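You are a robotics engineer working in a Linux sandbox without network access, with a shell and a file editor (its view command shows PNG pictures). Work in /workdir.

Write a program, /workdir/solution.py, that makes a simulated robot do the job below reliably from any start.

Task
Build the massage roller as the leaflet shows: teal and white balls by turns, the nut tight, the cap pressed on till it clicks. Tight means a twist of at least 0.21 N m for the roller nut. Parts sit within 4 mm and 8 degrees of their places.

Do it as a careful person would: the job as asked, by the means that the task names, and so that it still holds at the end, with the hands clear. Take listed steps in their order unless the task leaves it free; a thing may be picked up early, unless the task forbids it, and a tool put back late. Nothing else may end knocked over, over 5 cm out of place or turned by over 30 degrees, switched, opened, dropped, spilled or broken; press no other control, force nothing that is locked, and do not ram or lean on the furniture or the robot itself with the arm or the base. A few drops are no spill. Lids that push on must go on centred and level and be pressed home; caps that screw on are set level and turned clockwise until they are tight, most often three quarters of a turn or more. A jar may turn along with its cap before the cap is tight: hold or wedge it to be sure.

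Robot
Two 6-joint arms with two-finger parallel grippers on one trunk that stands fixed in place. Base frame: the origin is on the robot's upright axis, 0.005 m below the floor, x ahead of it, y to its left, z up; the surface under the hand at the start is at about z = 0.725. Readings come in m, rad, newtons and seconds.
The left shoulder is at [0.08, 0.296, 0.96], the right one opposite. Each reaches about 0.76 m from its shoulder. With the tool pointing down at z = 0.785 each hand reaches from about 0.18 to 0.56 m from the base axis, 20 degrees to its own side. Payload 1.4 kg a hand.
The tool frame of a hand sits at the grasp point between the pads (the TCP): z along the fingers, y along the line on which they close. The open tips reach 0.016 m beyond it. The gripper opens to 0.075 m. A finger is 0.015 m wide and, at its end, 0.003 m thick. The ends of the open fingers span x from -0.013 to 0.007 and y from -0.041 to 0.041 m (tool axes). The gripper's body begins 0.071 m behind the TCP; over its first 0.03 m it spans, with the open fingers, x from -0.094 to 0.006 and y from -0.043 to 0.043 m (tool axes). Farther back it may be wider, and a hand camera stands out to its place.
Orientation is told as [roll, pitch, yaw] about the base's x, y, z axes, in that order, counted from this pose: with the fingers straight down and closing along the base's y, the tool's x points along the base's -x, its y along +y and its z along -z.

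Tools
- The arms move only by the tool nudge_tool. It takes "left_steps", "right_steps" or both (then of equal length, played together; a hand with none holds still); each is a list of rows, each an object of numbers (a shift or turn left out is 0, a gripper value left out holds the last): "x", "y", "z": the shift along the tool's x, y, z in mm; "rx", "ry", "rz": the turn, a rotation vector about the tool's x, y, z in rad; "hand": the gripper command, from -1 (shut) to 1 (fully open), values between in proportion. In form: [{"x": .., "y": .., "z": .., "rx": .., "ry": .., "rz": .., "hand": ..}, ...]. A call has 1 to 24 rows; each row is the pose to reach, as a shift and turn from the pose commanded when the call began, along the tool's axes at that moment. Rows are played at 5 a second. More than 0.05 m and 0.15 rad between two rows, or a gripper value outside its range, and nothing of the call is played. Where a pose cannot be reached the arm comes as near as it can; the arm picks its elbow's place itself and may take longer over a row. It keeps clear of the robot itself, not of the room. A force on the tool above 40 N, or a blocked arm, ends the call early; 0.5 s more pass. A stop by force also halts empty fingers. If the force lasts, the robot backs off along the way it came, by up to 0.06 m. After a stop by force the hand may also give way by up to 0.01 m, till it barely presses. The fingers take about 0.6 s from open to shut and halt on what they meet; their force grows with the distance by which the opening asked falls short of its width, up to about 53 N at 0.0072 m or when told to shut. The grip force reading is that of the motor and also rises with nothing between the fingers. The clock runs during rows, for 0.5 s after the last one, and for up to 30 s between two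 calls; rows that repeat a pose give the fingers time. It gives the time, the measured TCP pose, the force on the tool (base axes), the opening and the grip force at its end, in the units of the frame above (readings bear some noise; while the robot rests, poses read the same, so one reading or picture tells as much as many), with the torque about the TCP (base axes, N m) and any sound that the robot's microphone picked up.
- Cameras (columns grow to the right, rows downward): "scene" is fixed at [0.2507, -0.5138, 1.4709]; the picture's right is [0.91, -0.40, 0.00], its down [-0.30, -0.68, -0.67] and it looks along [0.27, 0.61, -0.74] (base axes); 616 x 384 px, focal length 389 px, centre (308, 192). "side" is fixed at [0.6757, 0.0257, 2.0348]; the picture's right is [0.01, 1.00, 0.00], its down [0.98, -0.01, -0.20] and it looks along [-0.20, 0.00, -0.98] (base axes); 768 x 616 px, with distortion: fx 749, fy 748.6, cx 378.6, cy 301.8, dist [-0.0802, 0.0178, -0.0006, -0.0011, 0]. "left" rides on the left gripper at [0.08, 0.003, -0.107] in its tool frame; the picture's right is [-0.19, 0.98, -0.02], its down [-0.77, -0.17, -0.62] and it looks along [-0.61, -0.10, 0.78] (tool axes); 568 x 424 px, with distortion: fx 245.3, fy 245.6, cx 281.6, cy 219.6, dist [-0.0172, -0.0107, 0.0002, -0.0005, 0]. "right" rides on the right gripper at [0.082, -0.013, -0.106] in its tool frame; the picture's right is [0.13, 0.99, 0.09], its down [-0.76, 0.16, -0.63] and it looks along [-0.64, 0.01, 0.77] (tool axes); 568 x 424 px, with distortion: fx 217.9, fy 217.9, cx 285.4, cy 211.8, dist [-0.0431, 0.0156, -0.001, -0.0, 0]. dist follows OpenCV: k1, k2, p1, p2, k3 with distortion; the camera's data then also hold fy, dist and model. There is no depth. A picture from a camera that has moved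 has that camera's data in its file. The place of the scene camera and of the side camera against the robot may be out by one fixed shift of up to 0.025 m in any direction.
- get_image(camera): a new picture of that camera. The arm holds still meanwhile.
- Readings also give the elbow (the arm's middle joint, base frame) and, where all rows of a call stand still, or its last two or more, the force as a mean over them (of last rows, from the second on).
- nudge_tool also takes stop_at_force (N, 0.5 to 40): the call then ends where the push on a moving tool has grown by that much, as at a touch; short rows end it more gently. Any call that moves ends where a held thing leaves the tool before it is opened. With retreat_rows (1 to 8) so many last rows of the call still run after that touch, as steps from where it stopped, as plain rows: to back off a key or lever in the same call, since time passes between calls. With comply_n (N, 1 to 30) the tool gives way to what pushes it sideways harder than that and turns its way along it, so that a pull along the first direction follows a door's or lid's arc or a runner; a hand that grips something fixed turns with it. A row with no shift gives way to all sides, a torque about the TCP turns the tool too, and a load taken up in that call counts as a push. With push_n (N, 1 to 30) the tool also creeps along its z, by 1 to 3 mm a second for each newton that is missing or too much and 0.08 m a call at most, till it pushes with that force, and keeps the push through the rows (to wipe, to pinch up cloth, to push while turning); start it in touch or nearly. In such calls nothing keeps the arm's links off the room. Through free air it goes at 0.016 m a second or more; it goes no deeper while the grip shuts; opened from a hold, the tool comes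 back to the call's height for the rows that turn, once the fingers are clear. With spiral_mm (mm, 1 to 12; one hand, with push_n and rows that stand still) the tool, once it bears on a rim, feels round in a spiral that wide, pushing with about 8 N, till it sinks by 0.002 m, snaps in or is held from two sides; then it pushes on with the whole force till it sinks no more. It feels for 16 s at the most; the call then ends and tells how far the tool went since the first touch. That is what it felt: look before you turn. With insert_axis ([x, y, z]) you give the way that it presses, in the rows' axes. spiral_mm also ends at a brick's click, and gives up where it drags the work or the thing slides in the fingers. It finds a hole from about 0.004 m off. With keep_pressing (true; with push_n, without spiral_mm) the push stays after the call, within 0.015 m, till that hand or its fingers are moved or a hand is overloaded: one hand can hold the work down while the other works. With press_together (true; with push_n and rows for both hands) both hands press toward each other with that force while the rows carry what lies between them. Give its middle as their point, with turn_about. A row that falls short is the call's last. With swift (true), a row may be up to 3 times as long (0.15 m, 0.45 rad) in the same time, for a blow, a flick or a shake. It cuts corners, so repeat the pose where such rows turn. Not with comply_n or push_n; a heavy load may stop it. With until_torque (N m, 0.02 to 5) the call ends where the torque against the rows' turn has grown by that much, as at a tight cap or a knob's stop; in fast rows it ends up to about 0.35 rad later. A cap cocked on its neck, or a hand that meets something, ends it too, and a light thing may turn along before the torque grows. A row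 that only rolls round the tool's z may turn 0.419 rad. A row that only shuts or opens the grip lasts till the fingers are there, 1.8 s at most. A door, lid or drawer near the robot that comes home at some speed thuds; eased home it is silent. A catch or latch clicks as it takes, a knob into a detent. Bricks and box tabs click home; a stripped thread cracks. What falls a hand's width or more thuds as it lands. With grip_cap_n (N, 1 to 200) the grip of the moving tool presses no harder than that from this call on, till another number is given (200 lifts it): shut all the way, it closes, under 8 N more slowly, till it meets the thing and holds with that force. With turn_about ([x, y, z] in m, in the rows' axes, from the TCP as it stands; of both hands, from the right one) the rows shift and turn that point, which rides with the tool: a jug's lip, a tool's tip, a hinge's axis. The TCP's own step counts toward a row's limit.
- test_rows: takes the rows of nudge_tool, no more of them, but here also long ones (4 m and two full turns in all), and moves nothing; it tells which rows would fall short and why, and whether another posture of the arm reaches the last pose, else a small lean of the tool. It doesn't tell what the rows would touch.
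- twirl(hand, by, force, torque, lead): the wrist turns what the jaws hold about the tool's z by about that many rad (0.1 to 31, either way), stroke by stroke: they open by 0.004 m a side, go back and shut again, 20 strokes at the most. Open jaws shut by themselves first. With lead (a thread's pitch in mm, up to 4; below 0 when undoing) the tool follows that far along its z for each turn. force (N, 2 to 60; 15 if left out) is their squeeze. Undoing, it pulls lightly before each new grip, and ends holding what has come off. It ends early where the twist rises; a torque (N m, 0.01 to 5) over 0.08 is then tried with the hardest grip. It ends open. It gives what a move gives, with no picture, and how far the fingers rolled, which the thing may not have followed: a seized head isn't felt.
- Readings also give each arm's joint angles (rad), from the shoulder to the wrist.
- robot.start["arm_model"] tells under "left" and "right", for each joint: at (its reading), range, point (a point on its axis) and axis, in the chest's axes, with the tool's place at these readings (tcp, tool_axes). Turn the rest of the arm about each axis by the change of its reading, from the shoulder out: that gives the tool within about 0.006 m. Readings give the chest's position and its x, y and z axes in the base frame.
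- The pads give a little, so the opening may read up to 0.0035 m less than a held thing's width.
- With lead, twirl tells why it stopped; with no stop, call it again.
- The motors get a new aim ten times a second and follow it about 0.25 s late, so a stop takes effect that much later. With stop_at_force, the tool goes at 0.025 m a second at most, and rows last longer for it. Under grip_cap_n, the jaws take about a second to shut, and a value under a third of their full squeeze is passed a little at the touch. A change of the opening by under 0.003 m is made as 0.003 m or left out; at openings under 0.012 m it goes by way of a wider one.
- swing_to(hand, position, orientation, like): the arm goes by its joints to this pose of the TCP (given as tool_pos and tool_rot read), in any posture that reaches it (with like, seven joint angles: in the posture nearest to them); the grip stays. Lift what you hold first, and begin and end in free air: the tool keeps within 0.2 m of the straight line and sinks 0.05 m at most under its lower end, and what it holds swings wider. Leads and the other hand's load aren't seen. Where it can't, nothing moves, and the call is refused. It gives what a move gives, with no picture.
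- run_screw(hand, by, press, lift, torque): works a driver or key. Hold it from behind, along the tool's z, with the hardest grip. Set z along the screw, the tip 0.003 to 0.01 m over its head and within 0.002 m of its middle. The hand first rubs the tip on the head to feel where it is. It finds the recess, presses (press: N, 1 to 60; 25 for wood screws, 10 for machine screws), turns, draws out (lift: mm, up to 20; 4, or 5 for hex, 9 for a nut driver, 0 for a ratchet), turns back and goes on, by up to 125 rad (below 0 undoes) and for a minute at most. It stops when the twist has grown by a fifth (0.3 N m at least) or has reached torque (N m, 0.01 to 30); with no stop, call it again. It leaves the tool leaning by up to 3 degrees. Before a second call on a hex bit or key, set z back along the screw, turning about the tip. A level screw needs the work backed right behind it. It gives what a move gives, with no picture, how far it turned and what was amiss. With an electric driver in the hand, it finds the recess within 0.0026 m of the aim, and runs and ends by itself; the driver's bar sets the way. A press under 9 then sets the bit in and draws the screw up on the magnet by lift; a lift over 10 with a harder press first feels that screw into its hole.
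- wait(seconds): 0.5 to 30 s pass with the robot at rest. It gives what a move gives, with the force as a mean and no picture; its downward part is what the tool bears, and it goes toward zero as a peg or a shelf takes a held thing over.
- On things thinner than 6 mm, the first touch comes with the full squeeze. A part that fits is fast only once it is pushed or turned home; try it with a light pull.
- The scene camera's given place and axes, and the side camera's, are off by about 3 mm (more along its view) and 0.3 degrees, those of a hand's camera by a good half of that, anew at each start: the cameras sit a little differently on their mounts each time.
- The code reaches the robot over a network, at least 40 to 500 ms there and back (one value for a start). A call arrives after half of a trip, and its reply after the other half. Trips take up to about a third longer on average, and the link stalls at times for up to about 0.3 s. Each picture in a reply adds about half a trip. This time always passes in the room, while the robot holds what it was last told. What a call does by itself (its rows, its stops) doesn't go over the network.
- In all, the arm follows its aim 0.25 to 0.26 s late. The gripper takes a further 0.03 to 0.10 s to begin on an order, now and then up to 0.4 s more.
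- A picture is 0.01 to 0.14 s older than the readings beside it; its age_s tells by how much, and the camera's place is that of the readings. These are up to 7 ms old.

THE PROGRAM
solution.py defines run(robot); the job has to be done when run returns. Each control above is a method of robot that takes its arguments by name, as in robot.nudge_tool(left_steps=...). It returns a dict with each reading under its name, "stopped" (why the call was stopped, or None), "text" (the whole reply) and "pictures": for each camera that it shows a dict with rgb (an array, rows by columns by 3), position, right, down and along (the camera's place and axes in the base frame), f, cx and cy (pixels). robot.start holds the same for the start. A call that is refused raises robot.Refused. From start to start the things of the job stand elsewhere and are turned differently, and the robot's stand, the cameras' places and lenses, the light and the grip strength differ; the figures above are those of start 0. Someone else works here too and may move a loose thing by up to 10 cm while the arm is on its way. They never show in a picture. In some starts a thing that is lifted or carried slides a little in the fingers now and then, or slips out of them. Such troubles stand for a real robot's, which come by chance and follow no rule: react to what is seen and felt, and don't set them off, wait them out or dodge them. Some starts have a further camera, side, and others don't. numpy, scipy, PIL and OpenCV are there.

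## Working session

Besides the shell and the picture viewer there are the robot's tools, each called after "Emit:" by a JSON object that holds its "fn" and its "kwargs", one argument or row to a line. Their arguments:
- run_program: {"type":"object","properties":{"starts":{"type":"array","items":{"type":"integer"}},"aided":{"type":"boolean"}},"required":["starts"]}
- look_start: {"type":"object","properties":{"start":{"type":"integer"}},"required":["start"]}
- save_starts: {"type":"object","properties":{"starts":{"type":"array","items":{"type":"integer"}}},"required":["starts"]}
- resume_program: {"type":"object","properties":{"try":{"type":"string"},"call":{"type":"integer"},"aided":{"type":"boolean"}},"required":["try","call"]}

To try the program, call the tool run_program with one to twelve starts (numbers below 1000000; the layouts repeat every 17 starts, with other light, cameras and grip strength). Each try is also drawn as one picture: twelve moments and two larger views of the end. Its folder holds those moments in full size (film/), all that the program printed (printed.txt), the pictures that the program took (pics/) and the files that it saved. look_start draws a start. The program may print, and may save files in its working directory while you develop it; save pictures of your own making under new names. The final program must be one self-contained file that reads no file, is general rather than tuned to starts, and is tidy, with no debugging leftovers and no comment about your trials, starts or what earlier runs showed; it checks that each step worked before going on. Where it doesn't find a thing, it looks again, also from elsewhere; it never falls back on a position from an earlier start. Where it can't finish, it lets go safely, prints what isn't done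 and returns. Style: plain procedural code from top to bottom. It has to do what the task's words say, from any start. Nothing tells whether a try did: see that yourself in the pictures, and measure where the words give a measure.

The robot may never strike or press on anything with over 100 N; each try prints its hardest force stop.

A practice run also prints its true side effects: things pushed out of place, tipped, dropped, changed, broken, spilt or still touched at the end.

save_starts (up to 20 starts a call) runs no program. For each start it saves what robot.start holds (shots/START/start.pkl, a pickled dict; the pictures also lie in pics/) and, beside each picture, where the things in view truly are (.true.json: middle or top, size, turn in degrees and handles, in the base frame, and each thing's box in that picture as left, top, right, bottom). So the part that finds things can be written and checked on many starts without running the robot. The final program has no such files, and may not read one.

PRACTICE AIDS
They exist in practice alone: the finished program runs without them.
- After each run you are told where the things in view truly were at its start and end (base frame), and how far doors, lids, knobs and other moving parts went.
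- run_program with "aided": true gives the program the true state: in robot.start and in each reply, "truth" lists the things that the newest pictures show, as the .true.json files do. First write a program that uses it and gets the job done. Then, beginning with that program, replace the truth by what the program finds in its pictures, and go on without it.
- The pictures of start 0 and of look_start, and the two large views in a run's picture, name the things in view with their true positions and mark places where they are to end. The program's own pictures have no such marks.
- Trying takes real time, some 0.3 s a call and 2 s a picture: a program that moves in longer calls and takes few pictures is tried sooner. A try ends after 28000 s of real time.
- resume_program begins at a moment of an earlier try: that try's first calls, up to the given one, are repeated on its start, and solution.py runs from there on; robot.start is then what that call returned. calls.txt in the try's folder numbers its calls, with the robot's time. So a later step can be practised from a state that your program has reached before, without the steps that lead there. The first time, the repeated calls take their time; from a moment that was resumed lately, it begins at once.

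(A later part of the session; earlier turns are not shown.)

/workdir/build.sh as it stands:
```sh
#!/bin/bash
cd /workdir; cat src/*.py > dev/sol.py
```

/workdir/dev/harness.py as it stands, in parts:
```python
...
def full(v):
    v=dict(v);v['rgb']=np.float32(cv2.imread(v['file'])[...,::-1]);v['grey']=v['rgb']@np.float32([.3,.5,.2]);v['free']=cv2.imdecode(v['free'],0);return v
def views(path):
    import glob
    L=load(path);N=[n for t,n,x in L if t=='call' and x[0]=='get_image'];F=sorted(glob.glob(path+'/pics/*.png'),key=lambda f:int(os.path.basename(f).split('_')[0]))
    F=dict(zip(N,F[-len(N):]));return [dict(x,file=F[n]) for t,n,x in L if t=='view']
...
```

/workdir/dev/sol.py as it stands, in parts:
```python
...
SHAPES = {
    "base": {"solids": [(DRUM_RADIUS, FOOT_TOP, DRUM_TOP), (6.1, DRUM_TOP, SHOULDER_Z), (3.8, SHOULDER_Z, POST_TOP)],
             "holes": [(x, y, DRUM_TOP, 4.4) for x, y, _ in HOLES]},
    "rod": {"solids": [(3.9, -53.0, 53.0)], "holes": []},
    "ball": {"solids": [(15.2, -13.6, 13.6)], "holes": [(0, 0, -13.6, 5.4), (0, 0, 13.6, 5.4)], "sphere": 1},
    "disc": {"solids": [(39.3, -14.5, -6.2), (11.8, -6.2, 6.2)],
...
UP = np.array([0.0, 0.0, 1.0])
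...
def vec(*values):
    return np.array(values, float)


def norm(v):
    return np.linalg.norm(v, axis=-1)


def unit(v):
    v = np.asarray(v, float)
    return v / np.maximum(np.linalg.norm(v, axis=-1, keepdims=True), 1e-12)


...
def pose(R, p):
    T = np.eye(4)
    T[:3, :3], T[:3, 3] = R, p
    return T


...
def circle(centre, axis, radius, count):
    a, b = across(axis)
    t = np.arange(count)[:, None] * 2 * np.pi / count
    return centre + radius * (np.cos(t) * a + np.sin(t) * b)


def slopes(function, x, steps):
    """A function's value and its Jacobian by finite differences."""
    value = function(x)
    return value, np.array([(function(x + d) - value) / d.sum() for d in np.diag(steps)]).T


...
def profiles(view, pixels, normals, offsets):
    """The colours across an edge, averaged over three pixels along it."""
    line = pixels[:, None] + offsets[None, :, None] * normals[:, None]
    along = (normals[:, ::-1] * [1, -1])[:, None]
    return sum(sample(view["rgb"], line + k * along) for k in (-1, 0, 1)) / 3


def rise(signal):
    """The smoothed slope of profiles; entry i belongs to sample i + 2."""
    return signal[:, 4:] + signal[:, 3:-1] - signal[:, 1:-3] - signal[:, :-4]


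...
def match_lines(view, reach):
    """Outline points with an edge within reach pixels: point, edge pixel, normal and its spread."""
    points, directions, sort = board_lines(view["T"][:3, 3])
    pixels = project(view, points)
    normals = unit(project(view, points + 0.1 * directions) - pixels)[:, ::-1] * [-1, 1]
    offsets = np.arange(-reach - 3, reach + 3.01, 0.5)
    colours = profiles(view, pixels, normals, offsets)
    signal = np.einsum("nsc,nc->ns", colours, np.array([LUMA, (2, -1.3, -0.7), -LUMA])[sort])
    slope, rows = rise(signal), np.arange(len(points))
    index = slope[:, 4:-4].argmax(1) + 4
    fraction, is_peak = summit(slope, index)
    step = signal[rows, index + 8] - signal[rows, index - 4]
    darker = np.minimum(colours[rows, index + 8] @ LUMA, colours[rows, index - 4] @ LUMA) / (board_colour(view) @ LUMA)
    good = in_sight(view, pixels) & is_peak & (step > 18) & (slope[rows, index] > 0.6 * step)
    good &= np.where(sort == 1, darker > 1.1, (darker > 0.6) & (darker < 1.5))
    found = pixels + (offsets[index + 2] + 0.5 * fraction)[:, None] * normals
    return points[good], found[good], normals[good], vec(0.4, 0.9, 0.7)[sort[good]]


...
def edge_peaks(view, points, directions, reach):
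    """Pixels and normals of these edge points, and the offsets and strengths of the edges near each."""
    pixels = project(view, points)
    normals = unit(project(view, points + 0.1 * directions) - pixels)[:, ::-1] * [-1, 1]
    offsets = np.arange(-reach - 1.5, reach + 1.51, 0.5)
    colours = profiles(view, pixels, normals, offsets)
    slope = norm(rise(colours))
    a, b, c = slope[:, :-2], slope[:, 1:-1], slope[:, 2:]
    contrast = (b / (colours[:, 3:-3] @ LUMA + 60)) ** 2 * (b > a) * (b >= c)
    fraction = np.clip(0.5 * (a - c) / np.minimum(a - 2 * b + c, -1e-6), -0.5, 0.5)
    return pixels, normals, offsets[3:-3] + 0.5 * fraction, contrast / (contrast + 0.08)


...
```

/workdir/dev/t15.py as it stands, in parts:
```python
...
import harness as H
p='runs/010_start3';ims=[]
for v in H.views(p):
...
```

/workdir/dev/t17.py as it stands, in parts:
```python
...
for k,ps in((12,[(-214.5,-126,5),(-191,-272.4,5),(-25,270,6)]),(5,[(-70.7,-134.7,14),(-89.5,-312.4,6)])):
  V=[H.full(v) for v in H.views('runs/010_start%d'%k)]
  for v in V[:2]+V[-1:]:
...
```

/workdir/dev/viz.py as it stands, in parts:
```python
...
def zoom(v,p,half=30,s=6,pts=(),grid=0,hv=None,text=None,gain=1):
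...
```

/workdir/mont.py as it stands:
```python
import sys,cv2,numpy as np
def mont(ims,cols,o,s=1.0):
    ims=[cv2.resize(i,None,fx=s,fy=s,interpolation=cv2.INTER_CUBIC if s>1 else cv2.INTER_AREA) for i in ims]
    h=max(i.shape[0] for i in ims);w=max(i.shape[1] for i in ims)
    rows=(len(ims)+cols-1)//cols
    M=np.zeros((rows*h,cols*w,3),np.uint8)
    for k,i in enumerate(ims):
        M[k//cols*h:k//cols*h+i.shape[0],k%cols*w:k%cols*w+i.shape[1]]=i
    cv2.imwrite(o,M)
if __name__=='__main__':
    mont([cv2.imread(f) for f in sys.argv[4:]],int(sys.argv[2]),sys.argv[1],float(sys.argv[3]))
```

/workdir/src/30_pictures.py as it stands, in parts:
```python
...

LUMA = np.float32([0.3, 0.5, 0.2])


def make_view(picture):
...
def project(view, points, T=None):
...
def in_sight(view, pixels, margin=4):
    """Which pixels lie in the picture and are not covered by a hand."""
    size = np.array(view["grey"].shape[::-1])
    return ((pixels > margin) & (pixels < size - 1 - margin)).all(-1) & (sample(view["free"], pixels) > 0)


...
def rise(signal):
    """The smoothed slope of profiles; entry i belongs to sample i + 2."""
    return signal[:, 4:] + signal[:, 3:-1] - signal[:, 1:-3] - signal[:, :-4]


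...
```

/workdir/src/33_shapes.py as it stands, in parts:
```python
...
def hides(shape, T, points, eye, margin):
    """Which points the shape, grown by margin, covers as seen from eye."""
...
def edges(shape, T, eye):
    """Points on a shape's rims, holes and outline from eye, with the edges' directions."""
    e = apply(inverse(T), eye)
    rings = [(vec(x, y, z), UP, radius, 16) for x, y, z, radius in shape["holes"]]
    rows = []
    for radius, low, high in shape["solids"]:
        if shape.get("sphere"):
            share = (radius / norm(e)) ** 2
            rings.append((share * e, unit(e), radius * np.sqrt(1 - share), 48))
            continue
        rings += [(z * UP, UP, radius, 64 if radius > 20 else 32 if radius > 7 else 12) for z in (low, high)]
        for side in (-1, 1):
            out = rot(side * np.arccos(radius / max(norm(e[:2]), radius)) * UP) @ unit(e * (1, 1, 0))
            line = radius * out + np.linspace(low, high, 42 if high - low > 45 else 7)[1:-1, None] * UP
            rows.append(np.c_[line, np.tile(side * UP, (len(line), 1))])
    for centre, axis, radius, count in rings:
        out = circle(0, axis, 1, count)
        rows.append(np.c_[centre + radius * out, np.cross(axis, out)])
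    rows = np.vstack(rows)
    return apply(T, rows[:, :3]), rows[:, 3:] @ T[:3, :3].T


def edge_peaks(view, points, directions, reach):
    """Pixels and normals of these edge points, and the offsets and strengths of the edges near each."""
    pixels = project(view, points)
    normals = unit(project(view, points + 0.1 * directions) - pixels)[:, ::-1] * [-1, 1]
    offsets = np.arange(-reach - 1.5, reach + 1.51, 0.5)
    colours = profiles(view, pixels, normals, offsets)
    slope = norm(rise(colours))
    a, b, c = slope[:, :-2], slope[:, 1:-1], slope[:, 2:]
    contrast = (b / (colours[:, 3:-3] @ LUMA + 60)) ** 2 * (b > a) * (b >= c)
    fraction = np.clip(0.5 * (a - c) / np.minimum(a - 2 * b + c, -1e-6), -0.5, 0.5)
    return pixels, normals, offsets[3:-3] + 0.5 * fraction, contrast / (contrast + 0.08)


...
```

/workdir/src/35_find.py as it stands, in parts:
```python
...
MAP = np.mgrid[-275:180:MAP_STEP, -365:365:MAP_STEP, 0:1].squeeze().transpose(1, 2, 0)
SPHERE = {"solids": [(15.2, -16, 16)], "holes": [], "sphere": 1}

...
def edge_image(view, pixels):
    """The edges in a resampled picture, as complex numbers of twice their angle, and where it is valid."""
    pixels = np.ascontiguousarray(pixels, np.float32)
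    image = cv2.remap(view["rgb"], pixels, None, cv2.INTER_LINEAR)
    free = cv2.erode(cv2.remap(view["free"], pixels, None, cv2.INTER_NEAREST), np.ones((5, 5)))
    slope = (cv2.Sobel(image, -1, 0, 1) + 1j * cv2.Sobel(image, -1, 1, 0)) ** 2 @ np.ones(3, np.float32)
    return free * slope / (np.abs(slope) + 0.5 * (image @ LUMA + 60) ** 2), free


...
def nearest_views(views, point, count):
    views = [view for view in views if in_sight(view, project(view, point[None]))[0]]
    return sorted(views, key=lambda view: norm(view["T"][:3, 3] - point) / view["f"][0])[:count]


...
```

View /workdir/v/a.png

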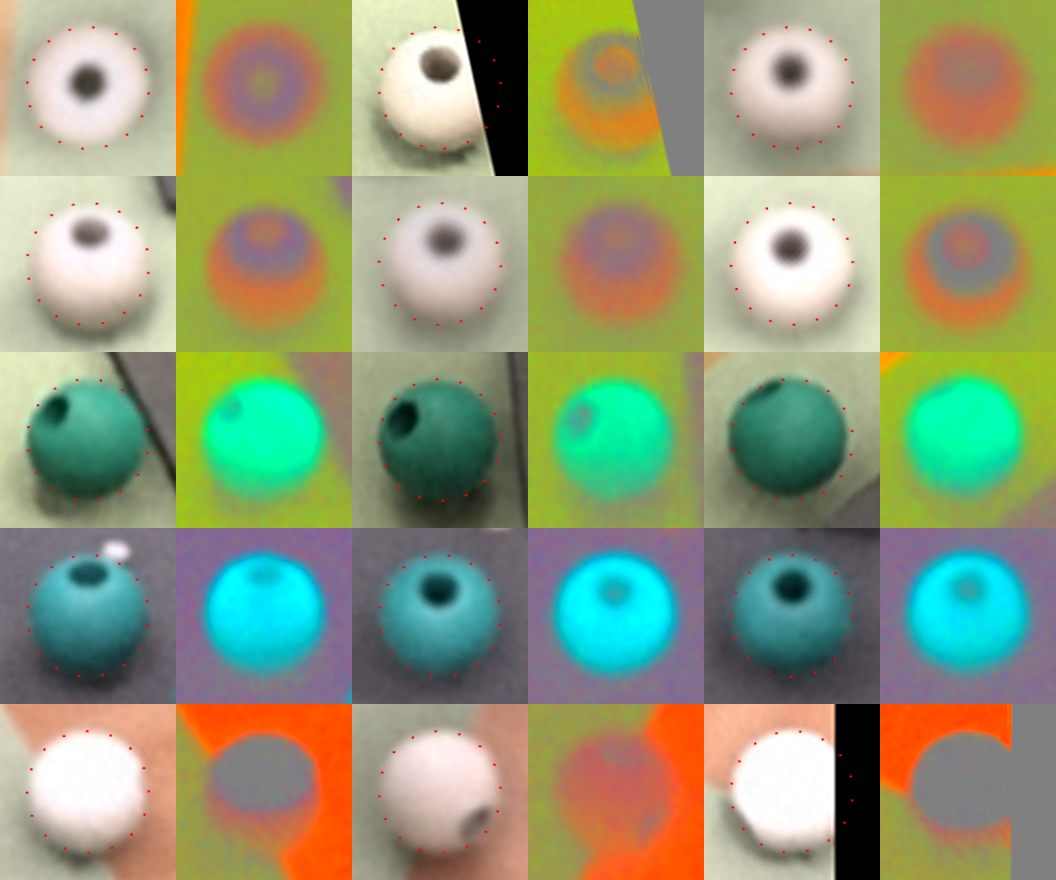

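```bash
cd /workdir && python3 - <<'E'
def sub(p,*pairs):
    s=open(p).read()
    for a,b in pairs:
        assert a in s,a
        s=s.replace(a,b)
    open(p,'w').write(s)
open('dev/ed.py','w').write('''def sub(p,*pairs):
    import glob
    p=glob.glob('/workdir/src/%s*'%p)[0] if p[0].isdigit() else p
    s=open(p).read()
    for a,b in pairs:
        assert s.count(a)==1,(s.count(a),a)
        s=s.replace(a,b)
    open(p,'w').write(s)
def func(name,new):
    """replace a top-level function"""
    import glob,re
    for p in glob.glob('/workdir/src/*.py'):
        s=open(p).read();m=re.search(r'^def %s\\(.*?\\n(?=\\n\\n\\S|\\Z)'%name,s,re.S|re.M)
        if m:open(p,'w').write(s[:m.start()]+new.strip('\\n')+'\\n'+s[m.end():] if new.strip() else s[:m.start()-2]+s[m.end():]);return
    raise KeyError(name)
''')
sub('src/30_pictures.py',("LUMA = np.float32([0.3, 0.5, 0.2])\n","LUMA = np.float32([0.3, 0.5, 0.2])\nEDGE_MIX = np.float32([1.6 * LUMA, (4, -4, 0), (0, -2.5, 2.5)]).T     # hue tells parts from shadows\n"))
sub('src/33_shapes.py',("norm(rise(colours))","norm(rise(colours) @ EDGE_MIX)"),
('''            share = (radius / norm(e)) ** 2
            rings.append((share * e, unit(e), radius * np.sqrt(1 - share), 48))
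''','''            size = radius / np.sqrt(vec(1, 1, shape["sphere"]))
            share, out = norm(e / size) ** -2, circle(0, unit(e / size), 1, 48)
            rows.append(np.c_[share * e + np.sqrt(1 - share) * out * size, np.cross(unit(e / size), out)])
'''))
sub('src/35_find.py',('''    image = cv2.remap(view["rgb"], pixels, None, cv2.INTER_LINEAR)
''','''    image = cv2.remap(view["rgb"], pixels, None, cv2.INTER_LINEAR) @ EDGE_MIX
'''),("0.5 * (image @ LUMA + 60) ** 2","0.25 * (image[..., 0] + 100) ** 2"),("(15.2, -16, 16)","(15.0, -16, 16)"))
sub('src/00_head.py',('"sphere": 1}','"sphere": 1.1}'))
E
./build.sh; cat > dev/t8.py <<'E'
from viz import *
import harness as H
def fit(V,name,f,x,n=8):
    x=vec(*x);sh,T=f(x);W=nearest_views(V,T[:3,3]+8*UP,n)
    for sig in (2,1.5,1,1,.7,.7):
        H=np.eye(len(x))*.05;b=np.zeros(len(x))
        for v in W:
            e=v['T'][:3,3];P,D=edges(*f(x),e);ok=~hides(*f(x),P,e,-.2)&in_sight(v,project(v,P))
            if not ok.any():continue
            px,N,off,st=edge_peaks(v,P[ok],D[ok],5)
            w=st*np.exp(-.5*(off/sig)**2);k=w.argmax(1);r=np.arange(len(k));w=w[r,k];o=off[r,k]
            _,J=slopes(lambda y:(project(v,edges(*f(y),e)[0][ok])*N).sum(1),x,np.full(len(x),1e-3))
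            H+=J.T@(J*w[:,None]);b+=J.T@(w*o)
        x=x+np.linalg.solve(H,b)
    print(name,x)
I=np.eye(3)
D={5:dict(nut=(-1.7,-154),washer=(-12.5,-229.5,0),cap=(31.8,-204.1,0),balls=[(-70.7,-134.7,0),(-133,-155,0),(-202,-56.7,-8)],rod=(110.3,69.9)),
   12:dict(nut=(30.4,-155.1),washer=(17,-301.3,-8),cap=(3.2,-208.5,0),balls=[(-151.9,98.1,0),(-137.5,227.5,0),(-214.5,-126,-8)]),
   10:dict(nut=(16.2,-177.5),washer=(-3.7,-128.7,0),cap=(30,-290,-8),balls=[(-63.7,175,0),(-83.7,-173.7,0),(-202.5,-112.5,-8)]),
   3:dict(nut=(6.2,-176.2),washer=(30,-278.7,-8),cap=(-3.7,-227.5,0),balls=[(-66.2,-150,0),(-125,-182.5,0),(-216.2,273.7,-8)])}
for k,d in D.items():
    V=[H.full(v) for v in H.views('runs/010_start%d'%k)]
    fit(V,'nut r low top hole',lambda x:(dict(solids=[(x[2],x[3],x[4])],holes=[(0,0,x[4],x[5])]),pose(I,(x[0],x[1],0))),(*d['nut'],14.7,4,15.5,4.3))
    x,y,z=d['washer'];fit(V,'washer r top hole',lambda x:(dict(solids=[(x[2],0,x[3])],holes=[(0,0,x[3],x[4])]),pose(I,(x[0],x[1],z))),(x,y,11,8,5))
    x,y,z=d['cap'];fit(V,'cap r low top',lambda x:(dict(solids=[(x[2],x[3],x[4])],holes=[]),pose(I,(x[0],x[1],z))),(x,y,8.3,.5,15))
    for x,y,z in d['balls']:fit(V,'ball z r c top hole',lambda x:(dict(sphere=(x[3]/x[4])**2,solids=[(x[3],-x[5],x[5])],holes=[(0,0,x[5],x[6])]),pose(I,x[:3]+z*UP)),(x,y,13.7,15.2,14.5,13.5,5.4))
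    if 'rod' in d:fit(V,'rod r low top',lambda x:(dict(solids=[(x[2],x[3],x[4])],holes=[]),pose(I,(x[0],x[1],0))),(*d['rod'],4,0,106))
E
python3 dev/t8.py | sort
```

```text
ball z r c top hole [ -66.33 -150.11   14.67   14.77   15.19   12.93    4.64]
ball z r c top hole [ -70.79 -134.91   15.43   14.34   14.43   12.03    4.18]
ball z r c top hole [ -84.28 -173.35   14.88   14.46   14.79   12.38    4.51]
ball z r c top hole [-124.67 -182.33   14.87   14.58   14.24   12.82    4.66]
ball z r c top hole [-134.05 -154.57   14.59   14.97   15.05   12.78    4.33]
ball z r c top hole [-137.65  227.68   14.35   14.92   14.21   12.92    4.55]
ball z r c top hole [-151.79   98.06   14.6    14.47   14.95   12.49    4.37]
ball z r c top hole [-201.6   -56.91   14.65   14.57   15.42   12.55    4.33]
ball z r c top hole [-202.74 -112.21   14.06   14.71   15.01   13.24    4.67]
ball z r c top hole [-214.71 -125.01   13.88   14.64   14.89   12.7     4.1 ]
ball z r c top hole [-216.33  273.32   13.75   14.43   14.83   13.36    4.34]
ball z r c top hole [-64.2  174.93  14.54  14.86  15.01  12.69   4.35]
cap r low top [   3.13 -208.48    8.62    2.64   13.77]
cap r low top [  -5.02 -227.34    8.37    1.59   13.75]
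cap r low top [  30.22 -290.33    8.37    1.49   13.4 ]
cap r low top [  31.91 -204.15    8.57    2.99   14.04]
nut r low top hole [   7.01 -176.8    14.67    6.24   15.39    4.21]
nut r low top hole [  -1.76 -153.98   14.71    6.56   15.47    3.75]
nut r low top hole [  16.22 -177.91   14.64    6.28   15.37    4.16]
nut r low top hole [  30.34 -155.09   14.7     6.38   15.54    3.77]
rod r low top [110.13  69.82   3.47   3.14 106.29]
washer r top hole [  -3.54 -128.56   10.46    8.15    4.45]
washer r top hole [  17.21 -301.3    10.31    7.81    3.89]
washer r top hole [  30.34 -279.35   10.62    7.72    4.55]
washer r top hole [ -12.47 -229.52   10.65    8.06    4.16]
```

```bash
cd /workdir && python3 - <<'E'
import sys;sys.path.insert(0,'dev')
from ed import *
sub('30',("EDGE_MIX = np.float32([1.6 * LUMA, (4, -4, 0), (0, -2.5, 2.5)]).T     # hue tells parts from shadows\n",""),
("def rise(signal):",'''def tones(rgb):
    """Brightness and two hues, scaled so that a part's outline stands out more than its shadow's."""
    grey = rgb @ LUMA[:, None]
    return np.concatenate([1.6 * np.log(grey + 60), rgb @ np.float32([(2.6, 0), (-2.6, -1.6), (0, 1.6)]) / (grey + 15)], -1)


def rise(signal):'''))
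sub('33',("norm(rise(colours) @ EDGE_MIX)","norm(rise(tones(profiles(view, pixels, normals, offsets))))"),("    colours = profiles(view, pixels, normals, offsets)\n",""),("(b / (colours[:, 3:-3] @ LUMA + 60)) ** 2","b ** 2"))
sub('35',('cv2.remap(view["rgb"], pixels, None, cv2.INTER_LINEAR) @ EDGE_MIX','tones(cv2.remap(view["rgb"], pixels, None, cv2.INTER_LINEAR))'),("0.25 * (image[..., 0] + 100) ** 2","0.6"))
E
./build.sh; python3 dev/t8.py | sort; cat > dev/t18.py <<'E'
from viz import *
import harness as H
V=[H.full(v) for v in H.views('runs/010_start3')]
ims=[]
for k,p in(('ball',(-66.3,-150.1,13.9)),('ball',(-124.7,-182.3,13.9)),('cap',(-5,-227.3,8.3)),('nut',(7,-176.8,10.2)),('washer',(30.3,-279.3,-3.7))):
    for v in nearest_views(V,vec(*p),4):
        T=pose(np.eye(3),p);e=v['T'][:3,3];P=edges(SHAPES[k],T,e)[0];ims.append(zoom(v,p,18,8,[P[~hides(SHAPES[k],T,P,e,-.2)]],gain=1.7 if k=='nut' else 1))
mont(ims,4,'v/a.png')
E
python3 dev/t18.py
```

```text
ball z r c top hole [ -66.32 -150.11   14.75   14.89   15.21   12.88    4.45]
ball z r c top hole [ -70.76 -134.93   15.3    14.72   14.97   12.51    3.87]
ball z r c top hole [ -84.29 -173.37   15.14   14.77   15.37   12.35    4.39]
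ball z r c top hole [-124.62 -182.32   14.95   14.74   14.57   12.64    4.58]
ball z r c top hole [-134.04 -154.56   14.58   15.23   15.19   12.75    3.98]
ball z r c top hole [-137.62  227.67   14.37   15.1    14.06   12.89    4.3 ]
ball z r c top hole [-151.8    98.03   14.7    14.74   15.47   12.58    4.17]
ball z r c top hole [-201.59  -56.92   14.62   14.71   15.45   12.57    4.03]
ball z r c top hole [-202.7  -112.21   14.08   14.67   15.3    13.23    4.46]
ball z r c top hole [-214.7  -125.14   13.09   14.64   17.17   13.51    3.66]
ball z r c top hole [-216.29  273.29   13.62   14.33   13.84   13.34    4.19]
ball z r c top hole [-64.19 174.93  14.59  15.04  15.07  12.67   4.03]
cap r low top [   3.42 -208.42    9.23    4.33   14.16]
cap r low top [  -4.91 -227.33    8.74    2.78   13.94]
cap r low top [  30.23 -290.32    8.18    2.16   13.17]
cap r low top [  31.92 -204.07    9.13    4.78   14.44]
nut r low top hole [   6.98 -176.81   14.67    6.54   15.28    3.96]
nut r low top hole [  -1.73 -154.01   14.76    6.98   15.3     3.36]
nut r low top hole [  16.2  -177.91   14.66    6.6    15.28    3.9 ]
nut r low top hole [  30.35 -155.09   14.68    6.84   15.36    3.43]
rod r low top [110.09  69.81   3.19   3.13 106.04]
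washer r top hole [  -3.54 -128.56   10.73    8.21    4.06]
washer r top hole [  17.15 -301.51   10.12    7.61    3.63]
washer r top hole [  30.48 -279.41   10.52    7.59    4.25]
washer r top hole [ -12.22 -229.62   10.88    7.81    3.61]
```

View /workdir/v/a.png

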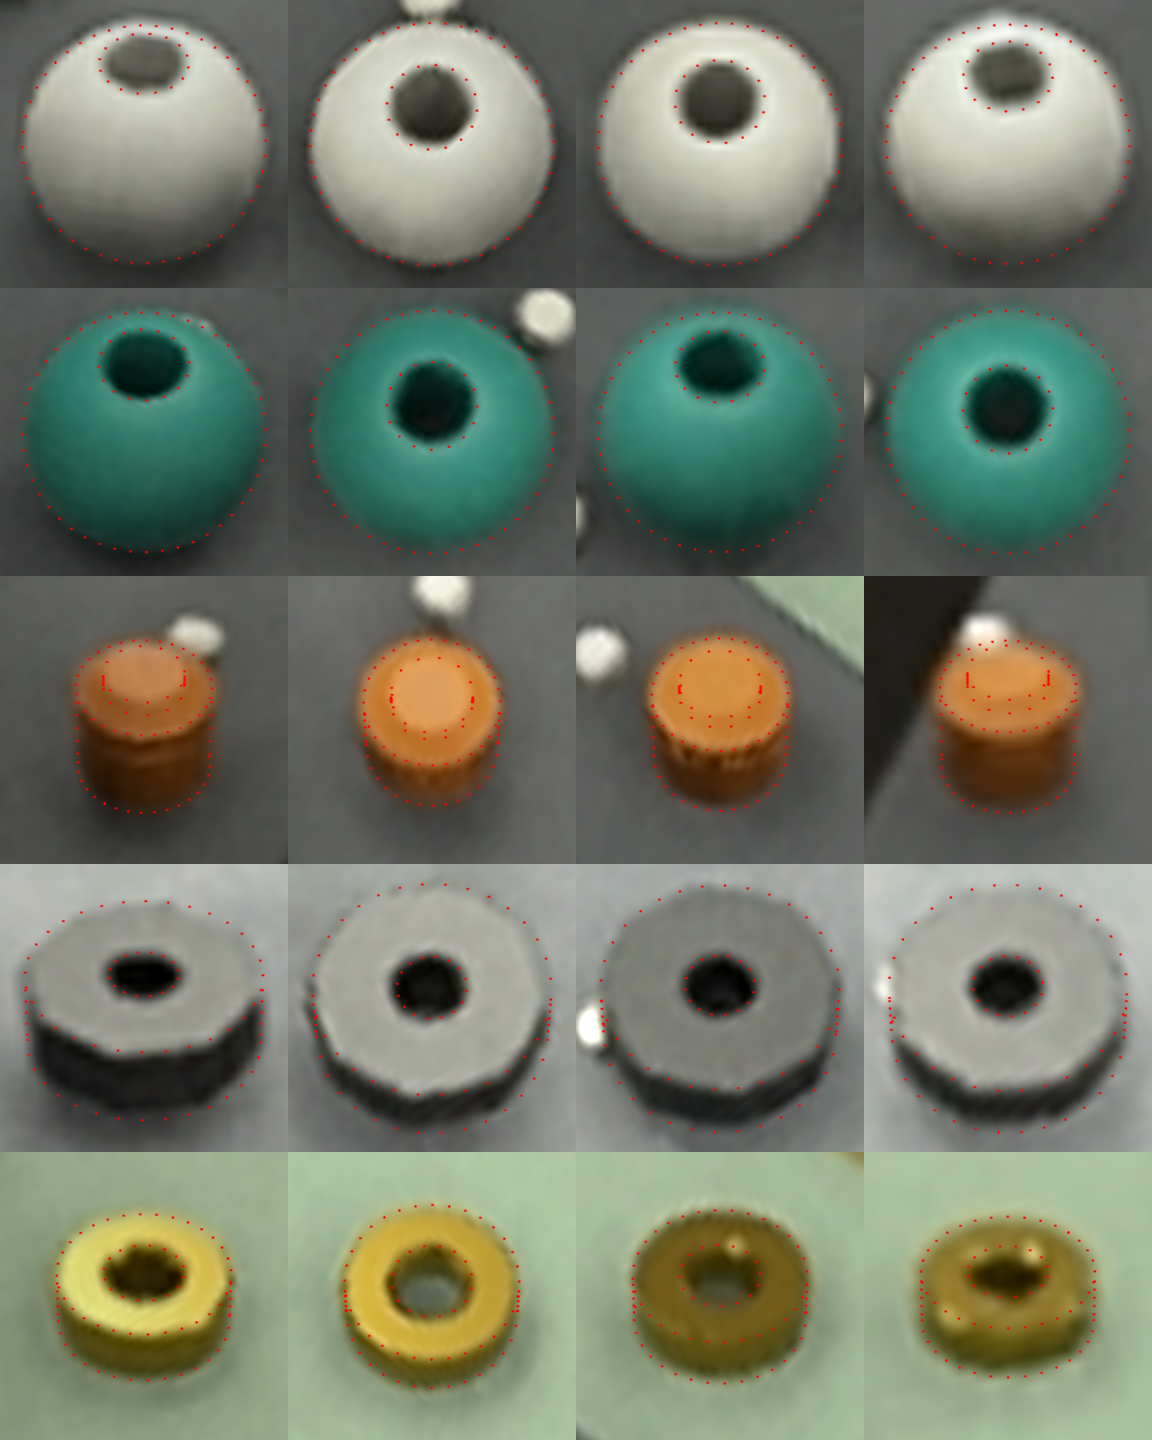

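```bash
cd /workdir && ls -la . src dev && cat build.sh solution.py
```

```text
.:
total 60
drwxr-xr-x 10 agent agent 4096 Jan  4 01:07 .
drwxr-xr-x 22 root  root  4096 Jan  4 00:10 ..
-rwxr-xr-x  1 agent agent   51 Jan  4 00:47 build.sh
-rw-r--r--  1 agent agent  245 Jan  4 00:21 crop.py
drwxr-xr-x  3 agent agent 4096 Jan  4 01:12 dev
-rw-r--r--  1 agent agent  552 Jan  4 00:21 mont.py
drwxr-xr-x  3 agent agent 4096 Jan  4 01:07 old
drwxr-xr-x  2 agent agent 4096 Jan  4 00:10 pics
drwxr-xr-x 16 agent agent 4096 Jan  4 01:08 runs
drwxr-xr-x 19 agent agent 4096 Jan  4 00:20 shots
-rw-r--r--  1 agent agent  394 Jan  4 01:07 solution.py
drwxr-xr-x  2 agent agent 4096 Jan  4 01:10 src
drwxr-xr-x  3 agent agent 4096 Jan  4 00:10 start0
drwxr-xr-x  2 agent agent 4096 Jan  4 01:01 v

dev:
total 51752
drwxr-xr-x  3 agent agent     4096 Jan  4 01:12 .
drwxr-xr-x 10 agent agent     4096 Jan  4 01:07 ..
-rw-r--r--  1 agent agent     2842 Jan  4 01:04 B.pkl
-rw-r--r--  1 agent agent 28206311 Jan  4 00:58 V4.pkl
-rw-r--r--  1 agent agent 24595576 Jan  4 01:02 VS.pkl
drwxr-xr-x  2 agent agent     4096 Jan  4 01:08 __pycache__
-rw-r--r--  1 agent agent      570 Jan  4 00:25 an1.py
-rw-r--r--  1 agent agent      478 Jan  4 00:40 an2.py
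-rw-r--r--  1 agent agent     1475 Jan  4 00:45 an3.py
-rw-r--r--  1 agent agent     1727 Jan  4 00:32 ba.py
-rw-r--r--  1 agent agent      606 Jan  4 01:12 ed.py
-rw-r--r--  1 agent agent     2698 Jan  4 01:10 harness.py
-rw-r--r--  1 agent agent     1048 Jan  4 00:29 init.py
-rw-r--r--  1 agent agent     1707 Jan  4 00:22 kin.py
-rw-r--r--  1 agent agent      368 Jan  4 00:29 rect.py
-rw-r--r--  1 agent agent     1941 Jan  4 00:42 rob.py
-rw-r--r--  1 agent agent    44348 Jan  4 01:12 sol.py
-rw-r--r--  1 agent agent     1073 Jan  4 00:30 t1.py
-rw-r--r--  1 agent agent      459 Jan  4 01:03 t10.py
-rw-r--r--  1 agent agent     1000 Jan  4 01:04 t11.py
-rw-r--r--  1 agent agent      785 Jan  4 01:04 t12.py
-rw-r--r--  1 agent agent      312 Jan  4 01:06 t13.py
-rw-r--r--  1 agent agent      531 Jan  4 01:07 t14.py
-rw-r--r--  1 agent agent      321 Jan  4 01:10 t15.py
-rw-r--r--  1 agent agent      611 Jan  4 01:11 t16.py
-rw-r--r--  1 agent agent      712 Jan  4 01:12 t17.py
-rw-r--r--  1 agent agent      465 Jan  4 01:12 t18.py
-rw-r--r--  1 agent agent     1859 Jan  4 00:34 t2.py
-rw-r--r--  1 agent agent      359 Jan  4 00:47 t3.py
-rw-r--r--  1 agent agent      878 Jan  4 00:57 t4.py
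-rw-r--r--  1 agent agent      560 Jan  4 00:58 t5.py
-rw-r--r--  1 agent agent      576 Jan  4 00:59 t6.py
-rw-r--r--  1 agent agent      533 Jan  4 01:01 t7.py
-rw-r--r--  1 agent agent     2083 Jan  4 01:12 t8.py
-rw-r--r--  1 agent agent      706 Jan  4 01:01 t9.py
-rw-r--r--  1 agent agent     7440 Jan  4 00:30 trk.py
-rw-r--r--  1 agent agent     1324 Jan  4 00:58 viz.py

src:
total 72
drwxr-xr-x  2 agent agent  4096 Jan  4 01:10 .
drwxr-xr-x 10 agent agent  4096 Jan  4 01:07 ..
-rw-r--r--  1 agent agent  2321 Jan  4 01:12 00_head.py
-rw-r--r--  1 agent agent  1978 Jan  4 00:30 10_geom.py
-rw-r--r--  1 agent agent  4069 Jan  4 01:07 20_kin.py
-rw-r--r--  1 agent agent 10266 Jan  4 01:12 30_pictures.py
-rw-r--r--  1 agent agent  5680 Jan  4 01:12 33_shapes.py
-rw-r--r--  1 agent agent  8226 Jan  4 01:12 35_find.py
-rw-r--r--  1 agent agent  4157 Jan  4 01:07 40_arms.py
-rw-r--r--  1 agent agent  3223 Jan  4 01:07 45_look.py
-rw-r--r--  1 agent agent  2970 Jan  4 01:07 50_motion.py
-rw-r--r--  1 agent agent  1458 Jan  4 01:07 60_survey.py
#!/bin/bash
cd /workdir; cat src/*.py > dev/sol.py
import sys;sys.path.insert(0,'/workdir/dev')
import harness,sol
from sol import *
def run(robot):
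    R=harness.attach(sol,robot)
    cell={'robot':R,'arms':[make_arm(R,h) for h in HANDS]}
    R.note(find_board(cell))
    V=survey(cell);R.note([v['score'] for v in V])
    for a in cell['arms']:R.note(a['drag']*1e3,a['errors'][:3],a['errors'][3:6]*1e3,a['errors'][12:]*1e3)
    sol.mark(cell)
```

```bash
cd /workdir && cat src/00_head.py src/10_geom.py src/20_kin.py
```

```text
"""Builds the massage roller: four rods, three layers of balls, top disc, washer, nut and cap.

Lengths are in mm and angles in rad. Places are told in the frame of the kit's board: the origin
lies on the board's top under the centre post, x points away from the robot, y to its left, z up.
The cameras are located against the board in every picture; that also calibrates the arms, whose
own readings are some degrees out. One hand fits a part while the other watches from the side.
"""
import itertools

import cv2
import numpy as np
from scipy.spatial import ConvexHull
from scipy.spatial.transform import Rotation

# ---------------------------------------------------------------- the kit's dimensions

BOARD_LEVEL = 733.0                 # rough height in the base frame; the cameras find the true one
BOARD = (-165.0, 145.0, 250.0)      # near edge, far edge, half width
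MAT = (-235.0, 155.0, 310.0)
MAT_Z, TABLE_Z = -6.8, -8.0
PEGS = np.array([(x, y, 5.8) for y in (-225, -165, -105, 105, 165, 225) for x in (-110, -48, 14.7)
                 if y < 0 or x < 0])
SOCKETS = np.array([(100.0, y, 23.2) for y in (90, 135, 180, 225)])
FOOT_HALF, FOOT_TOP = 54.2, 10.1    # the square foot of the roller's base
DRUM_RADIUS, DRUM_TOP = 39.3, 28.2  # the round part with the rods' holes
SHOULDER_Z, POST_TOP = 110.4, 166.3
HOLES = 20.7 * np.array([(1, -1, 0), (1, 1, 0), (-1, -1, 0), (-1, 1, 0)])

# Each shape is made of solids round its z axis (radius, from z, to z) and has holes (x, y, z, radius).
SHAPES = {
    "base": {"solids": [(DRUM_RADIUS, FOOT_TOP, DRUM_TOP), (6.1, DRUM_TOP, SHOULDER_Z), (3.8, SHOULDER_Z, POST_TOP)],
             "holes": [(x, y, DRUM_TOP, 4.4) for x, y, _ in HOLES]},
    "rod": {"solids": [(3.9, -53.0, 53.0)], "holes": []},
    "ball": {"solids": [(15.2, -13.6, 13.6)], "holes": [(0, 0, -13.6, 5.4), (0, 0, 13.6, 5.4)], "sphere": 1.1},
    "disc": {"solids": [(39.3, -14.5, -6.2), (11.8, -6.2, 6.2)],
             "holes": [(x, y, -6.2, 5.6) for x, y, _ in HOLES] + [(0, 0, 6.2, 4.7)]},
    "washer": {"solids": [(10.8, -4.0, 4.0)], "holes": [(0, 0, -4.0, 5.0), (0, 0, 4.0, 5.0)]},
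    "nut": {"solids": [(9.0, -10.0, -5.5), (14.7, -5.5, 5.5)], "holes": [(0, 0, -10.0, 4.3), (0, 0, 5.5, 4.3)]},
    "cap": {"solids": [(8.4, -8.0, 5.8), (5.0, 5.8, 8.0)], "holes": [(0, 0, -8.0, 4.5)]},
}


# ---------------------------------------------------------------- geometry

UP = np.array([0.0, 0.0, 1.0])
FINGERS_DOWN = np.diag([-1.0, 1.0, -1.0])


def vec(*values):
    return np.array(values, float)


def norm(v):
    return np.linalg.norm(v, axis=-1)


def unit(v):
    v = np.asarray(v, float)
    return v / np.maximum(np.linalg.norm(v, axis=-1, keepdims=True), 1e-12)


def rot(v):
    return cv2.Rodrigues(np.asarray(v, float))[0]


def rotvec(R):
    return Rotation.from_matrix(R).as_rotvec()


def pose(R, p):
    T = np.eye(4)
    T[:3, :3], T[:3, 3] = R, p
    return T


def inverse(T):
    return pose(T[:3, :3].T, -T[:3, :3].T @ T[:3, 3])


def apply(T, points):
    return np.asarray(points, float) @ T[:3, :3].T + T[:3, 3]


def shifted(T, shift):
    return pose(T[:3, :3], T[:3, 3] + shift)


def changed(T, change):
    """The pose after a shift and a turn about its own origin (six numbers, outer axes)."""
    return pose(rot(change[3:]) @ T[:3, :3], T[:3, 3] + change[:3])


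def difference(A, B):
    """The change that takes pose A to pose B."""
    return np.r_[B[:3, 3] - A[:3, 3], rotvec(B[:3, :3] @ A[:3, :3].T)]


def from_axes(axes, metres):
    u, _, v = np.linalg.svd(np.array(axes, float).T)
    return pose(u @ v, 1000 * np.array(metres, float))


def wrap(angle, period=2 * np.pi):
    return (angle + period / 2) % period - period / 2


def across(axis):
    """Two unit vectors square to the axis and to each other."""
    a = unit(np.cross(vec(0, 1, 0) if abs(axis[1]) < 0.9 else vec(1, 0, 0), axis))
    return a, np.cross(axis, a)


def circle(centre, axis, radius, count):
    a, b = across(axis)
    t = np.arange(count)[:, None] * 2 * np.pi / count
    return centre + radius * (np.cos(t) * a + np.sin(t) * b)


def slopes(function, x, steps):
    """A function's value and its Jacobian by finite differences."""
    value = function(x)
    return value, np.array([(function(x + d) - value) / d.sum() for d in np.diag(steps)]).T


# ---------------------------------------------------------------- the arms' build

HANDS = ("left", "right")
JOINTS = [0, 1, 3, 4, 5, 6]                        # the seven readings include one dummy
RAISED = vec(0, 0, 0, 0, np.pi / 2, 0)             # the readings of an arm that points straight up
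# From the shoulder of such an arm: a point on each joint's axis, and last the TCP.
ARM_POINTS = vec((0, 0, 0), (20, 0, 0), (20, 0, 264), (-40, 0, 509), (-40, 0, 583), (-40, 0, 618), (4, 0, 749.3))
LINK_MASS = vec(1.3, 0.9, 0.45, 0.4, 0.6)          # kg, rough: only shapes the sag model
STIFFNESS = vec(80, 80, 80, 10, 10, 10) * 1000     # N mm per rad


def read_pose(reply, hand):
    R = Rotation.from_euler("xyz", reply[hand + "_tool_rot"]).as_matrix() @ FINGERS_DOWN
    return pose(R, 1000 * np.array(reply[hand + "_tool_pos"]))


def tilted(yaw, pitch):
    """Tool axes with the fingers leaning by pitch toward the heading yaw, closing level."""
    return rot(yaw * UP) @ rot(vec(0, -pitch, 0)) @ FINGERS_DOWN


def chain(arm, q):
    """Tool pose, joint axes and joint points at these joint angles (base frame)."""
    R, axes, points = np.eye(3), [], [arm["shoulder"]]
    for axis, link, angle in zip(arm["axes"], np.diff(ARM_POINTS, axis=0), q - RAISED):
        axes.append(R @ axis)
        R = R @ rot(axis * angle)
        points.append(points[-1] + R @ link)
    return pose(R, points[-1]), np.array(axes), np.array(points[:-1])


def forward(arm, q):
    return chain(arm, q)[0]


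def jacobian(axes, points, spot):
    """How each joint shifts a spot that rides with the tool, and how it turns the tool."""
    return np.vstack([np.cross(axes, spot - points).T, axes.T])


def joints_for(arm, goal):
    """The joint angles, elbow up and not stretched, for a tool pose in the base frame, or None."""
    links = np.diff(ARM_POINTS, axis=0)
    offset, upper, fore, short = norm(links[:4])
    wrist = apply(goal, ARM_POINTS[4] - ARM_POINTS[6]) - arm["shoulder"]
    heading = np.arctan2(wrist[1], wrist[0])
    R = rot(-heading * UP) @ goal[:3, :3]
    lean, bend, roll = np.arctan2(R[0, 2], R[2, 2]) % (2 * np.pi), -np.arcsin(R[1, 2]), np.arctan2(R[1, 0], R[1, 1])
    out, high = np.hypot(*wrist[:2]) - offset - short * np.sin(lean), wrist[2] - short * np.cos(lean)
    cosine = (out ** 2 + high ** 2 - upper ** 2 - fore ** 2) / (2 * upper * fore)
    if abs(cosine) > 0.93:
        return None
    elbow = np.arccos(cosine)
    lift = np.arctan2(out, high) - np.arctan2(fore * np.sin(elbow), upper + fore * cosine)
    elbow -= np.arctan2(links[2, 0], links[2, 2])
    return RAISED + vec(heading, lift, elbow, lean - lift - elbow, bend, roll) * arm["axes"].sum(1)


def weight_torques(arm, q):
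    """The torque of the arm's own weight about each joint, N m."""
    T, axes, points = chain(arm, q)
    centres = np.vstack([(points[1:-1] + points[2:]) / 2, apply(T, vec(-40, 0, -95))])
    borne = np.triu(np.tile(LINK_MASS, (6, 1)), -1)
    levers = borne @ centres - borne.sum(1)[:, None] * points
    return 0.00981 * (levers[:, 0] * axes[:, 1] - levers[:, 1] * axes[:, 0])


def block(*sections):
    """The corners and face planes of a convex body given by sections (z, x from, x to, y from, y to)."""
    corners = vec(*[(x, y, s[0]) for s in sections for x in s[1:3] for y in s[3:]])
    return corners, np.unique(ConvexHull(corners).equations.round(6), axis=0)


# The hand in tool axes; the finger is the one at +y, with the gripper shut.
FINGER = [block((15.5, -3, 7, 0, 3), (-14, -25, 8, 0, 7.5)),
          block((-14, -25, 8, 0, 7.5), (-55, -55, 9, 0, 23), (-73, -68, 9, 0, 23))]
PALM = [block((-64, -10, 9, -37, 37), (-75, -10, 9, -37, 37)),
        block((-71, -95, 7, -44, 44), (-101, -95, 7, -44, 44)),
        block((-101, -78, -10, -34, 34), (-150, -78, -10, -34, 34))]


def hand_corners(gap):
    """The corners of each convex piece of a hand with this opening."""
    fingers = [(corners + (0, gap / 2, 0)) * (1, side, 1) for corners, _ in FINGER for side in (1, -1)]
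    return fingers + [corners for corners, _ in PALM]
```

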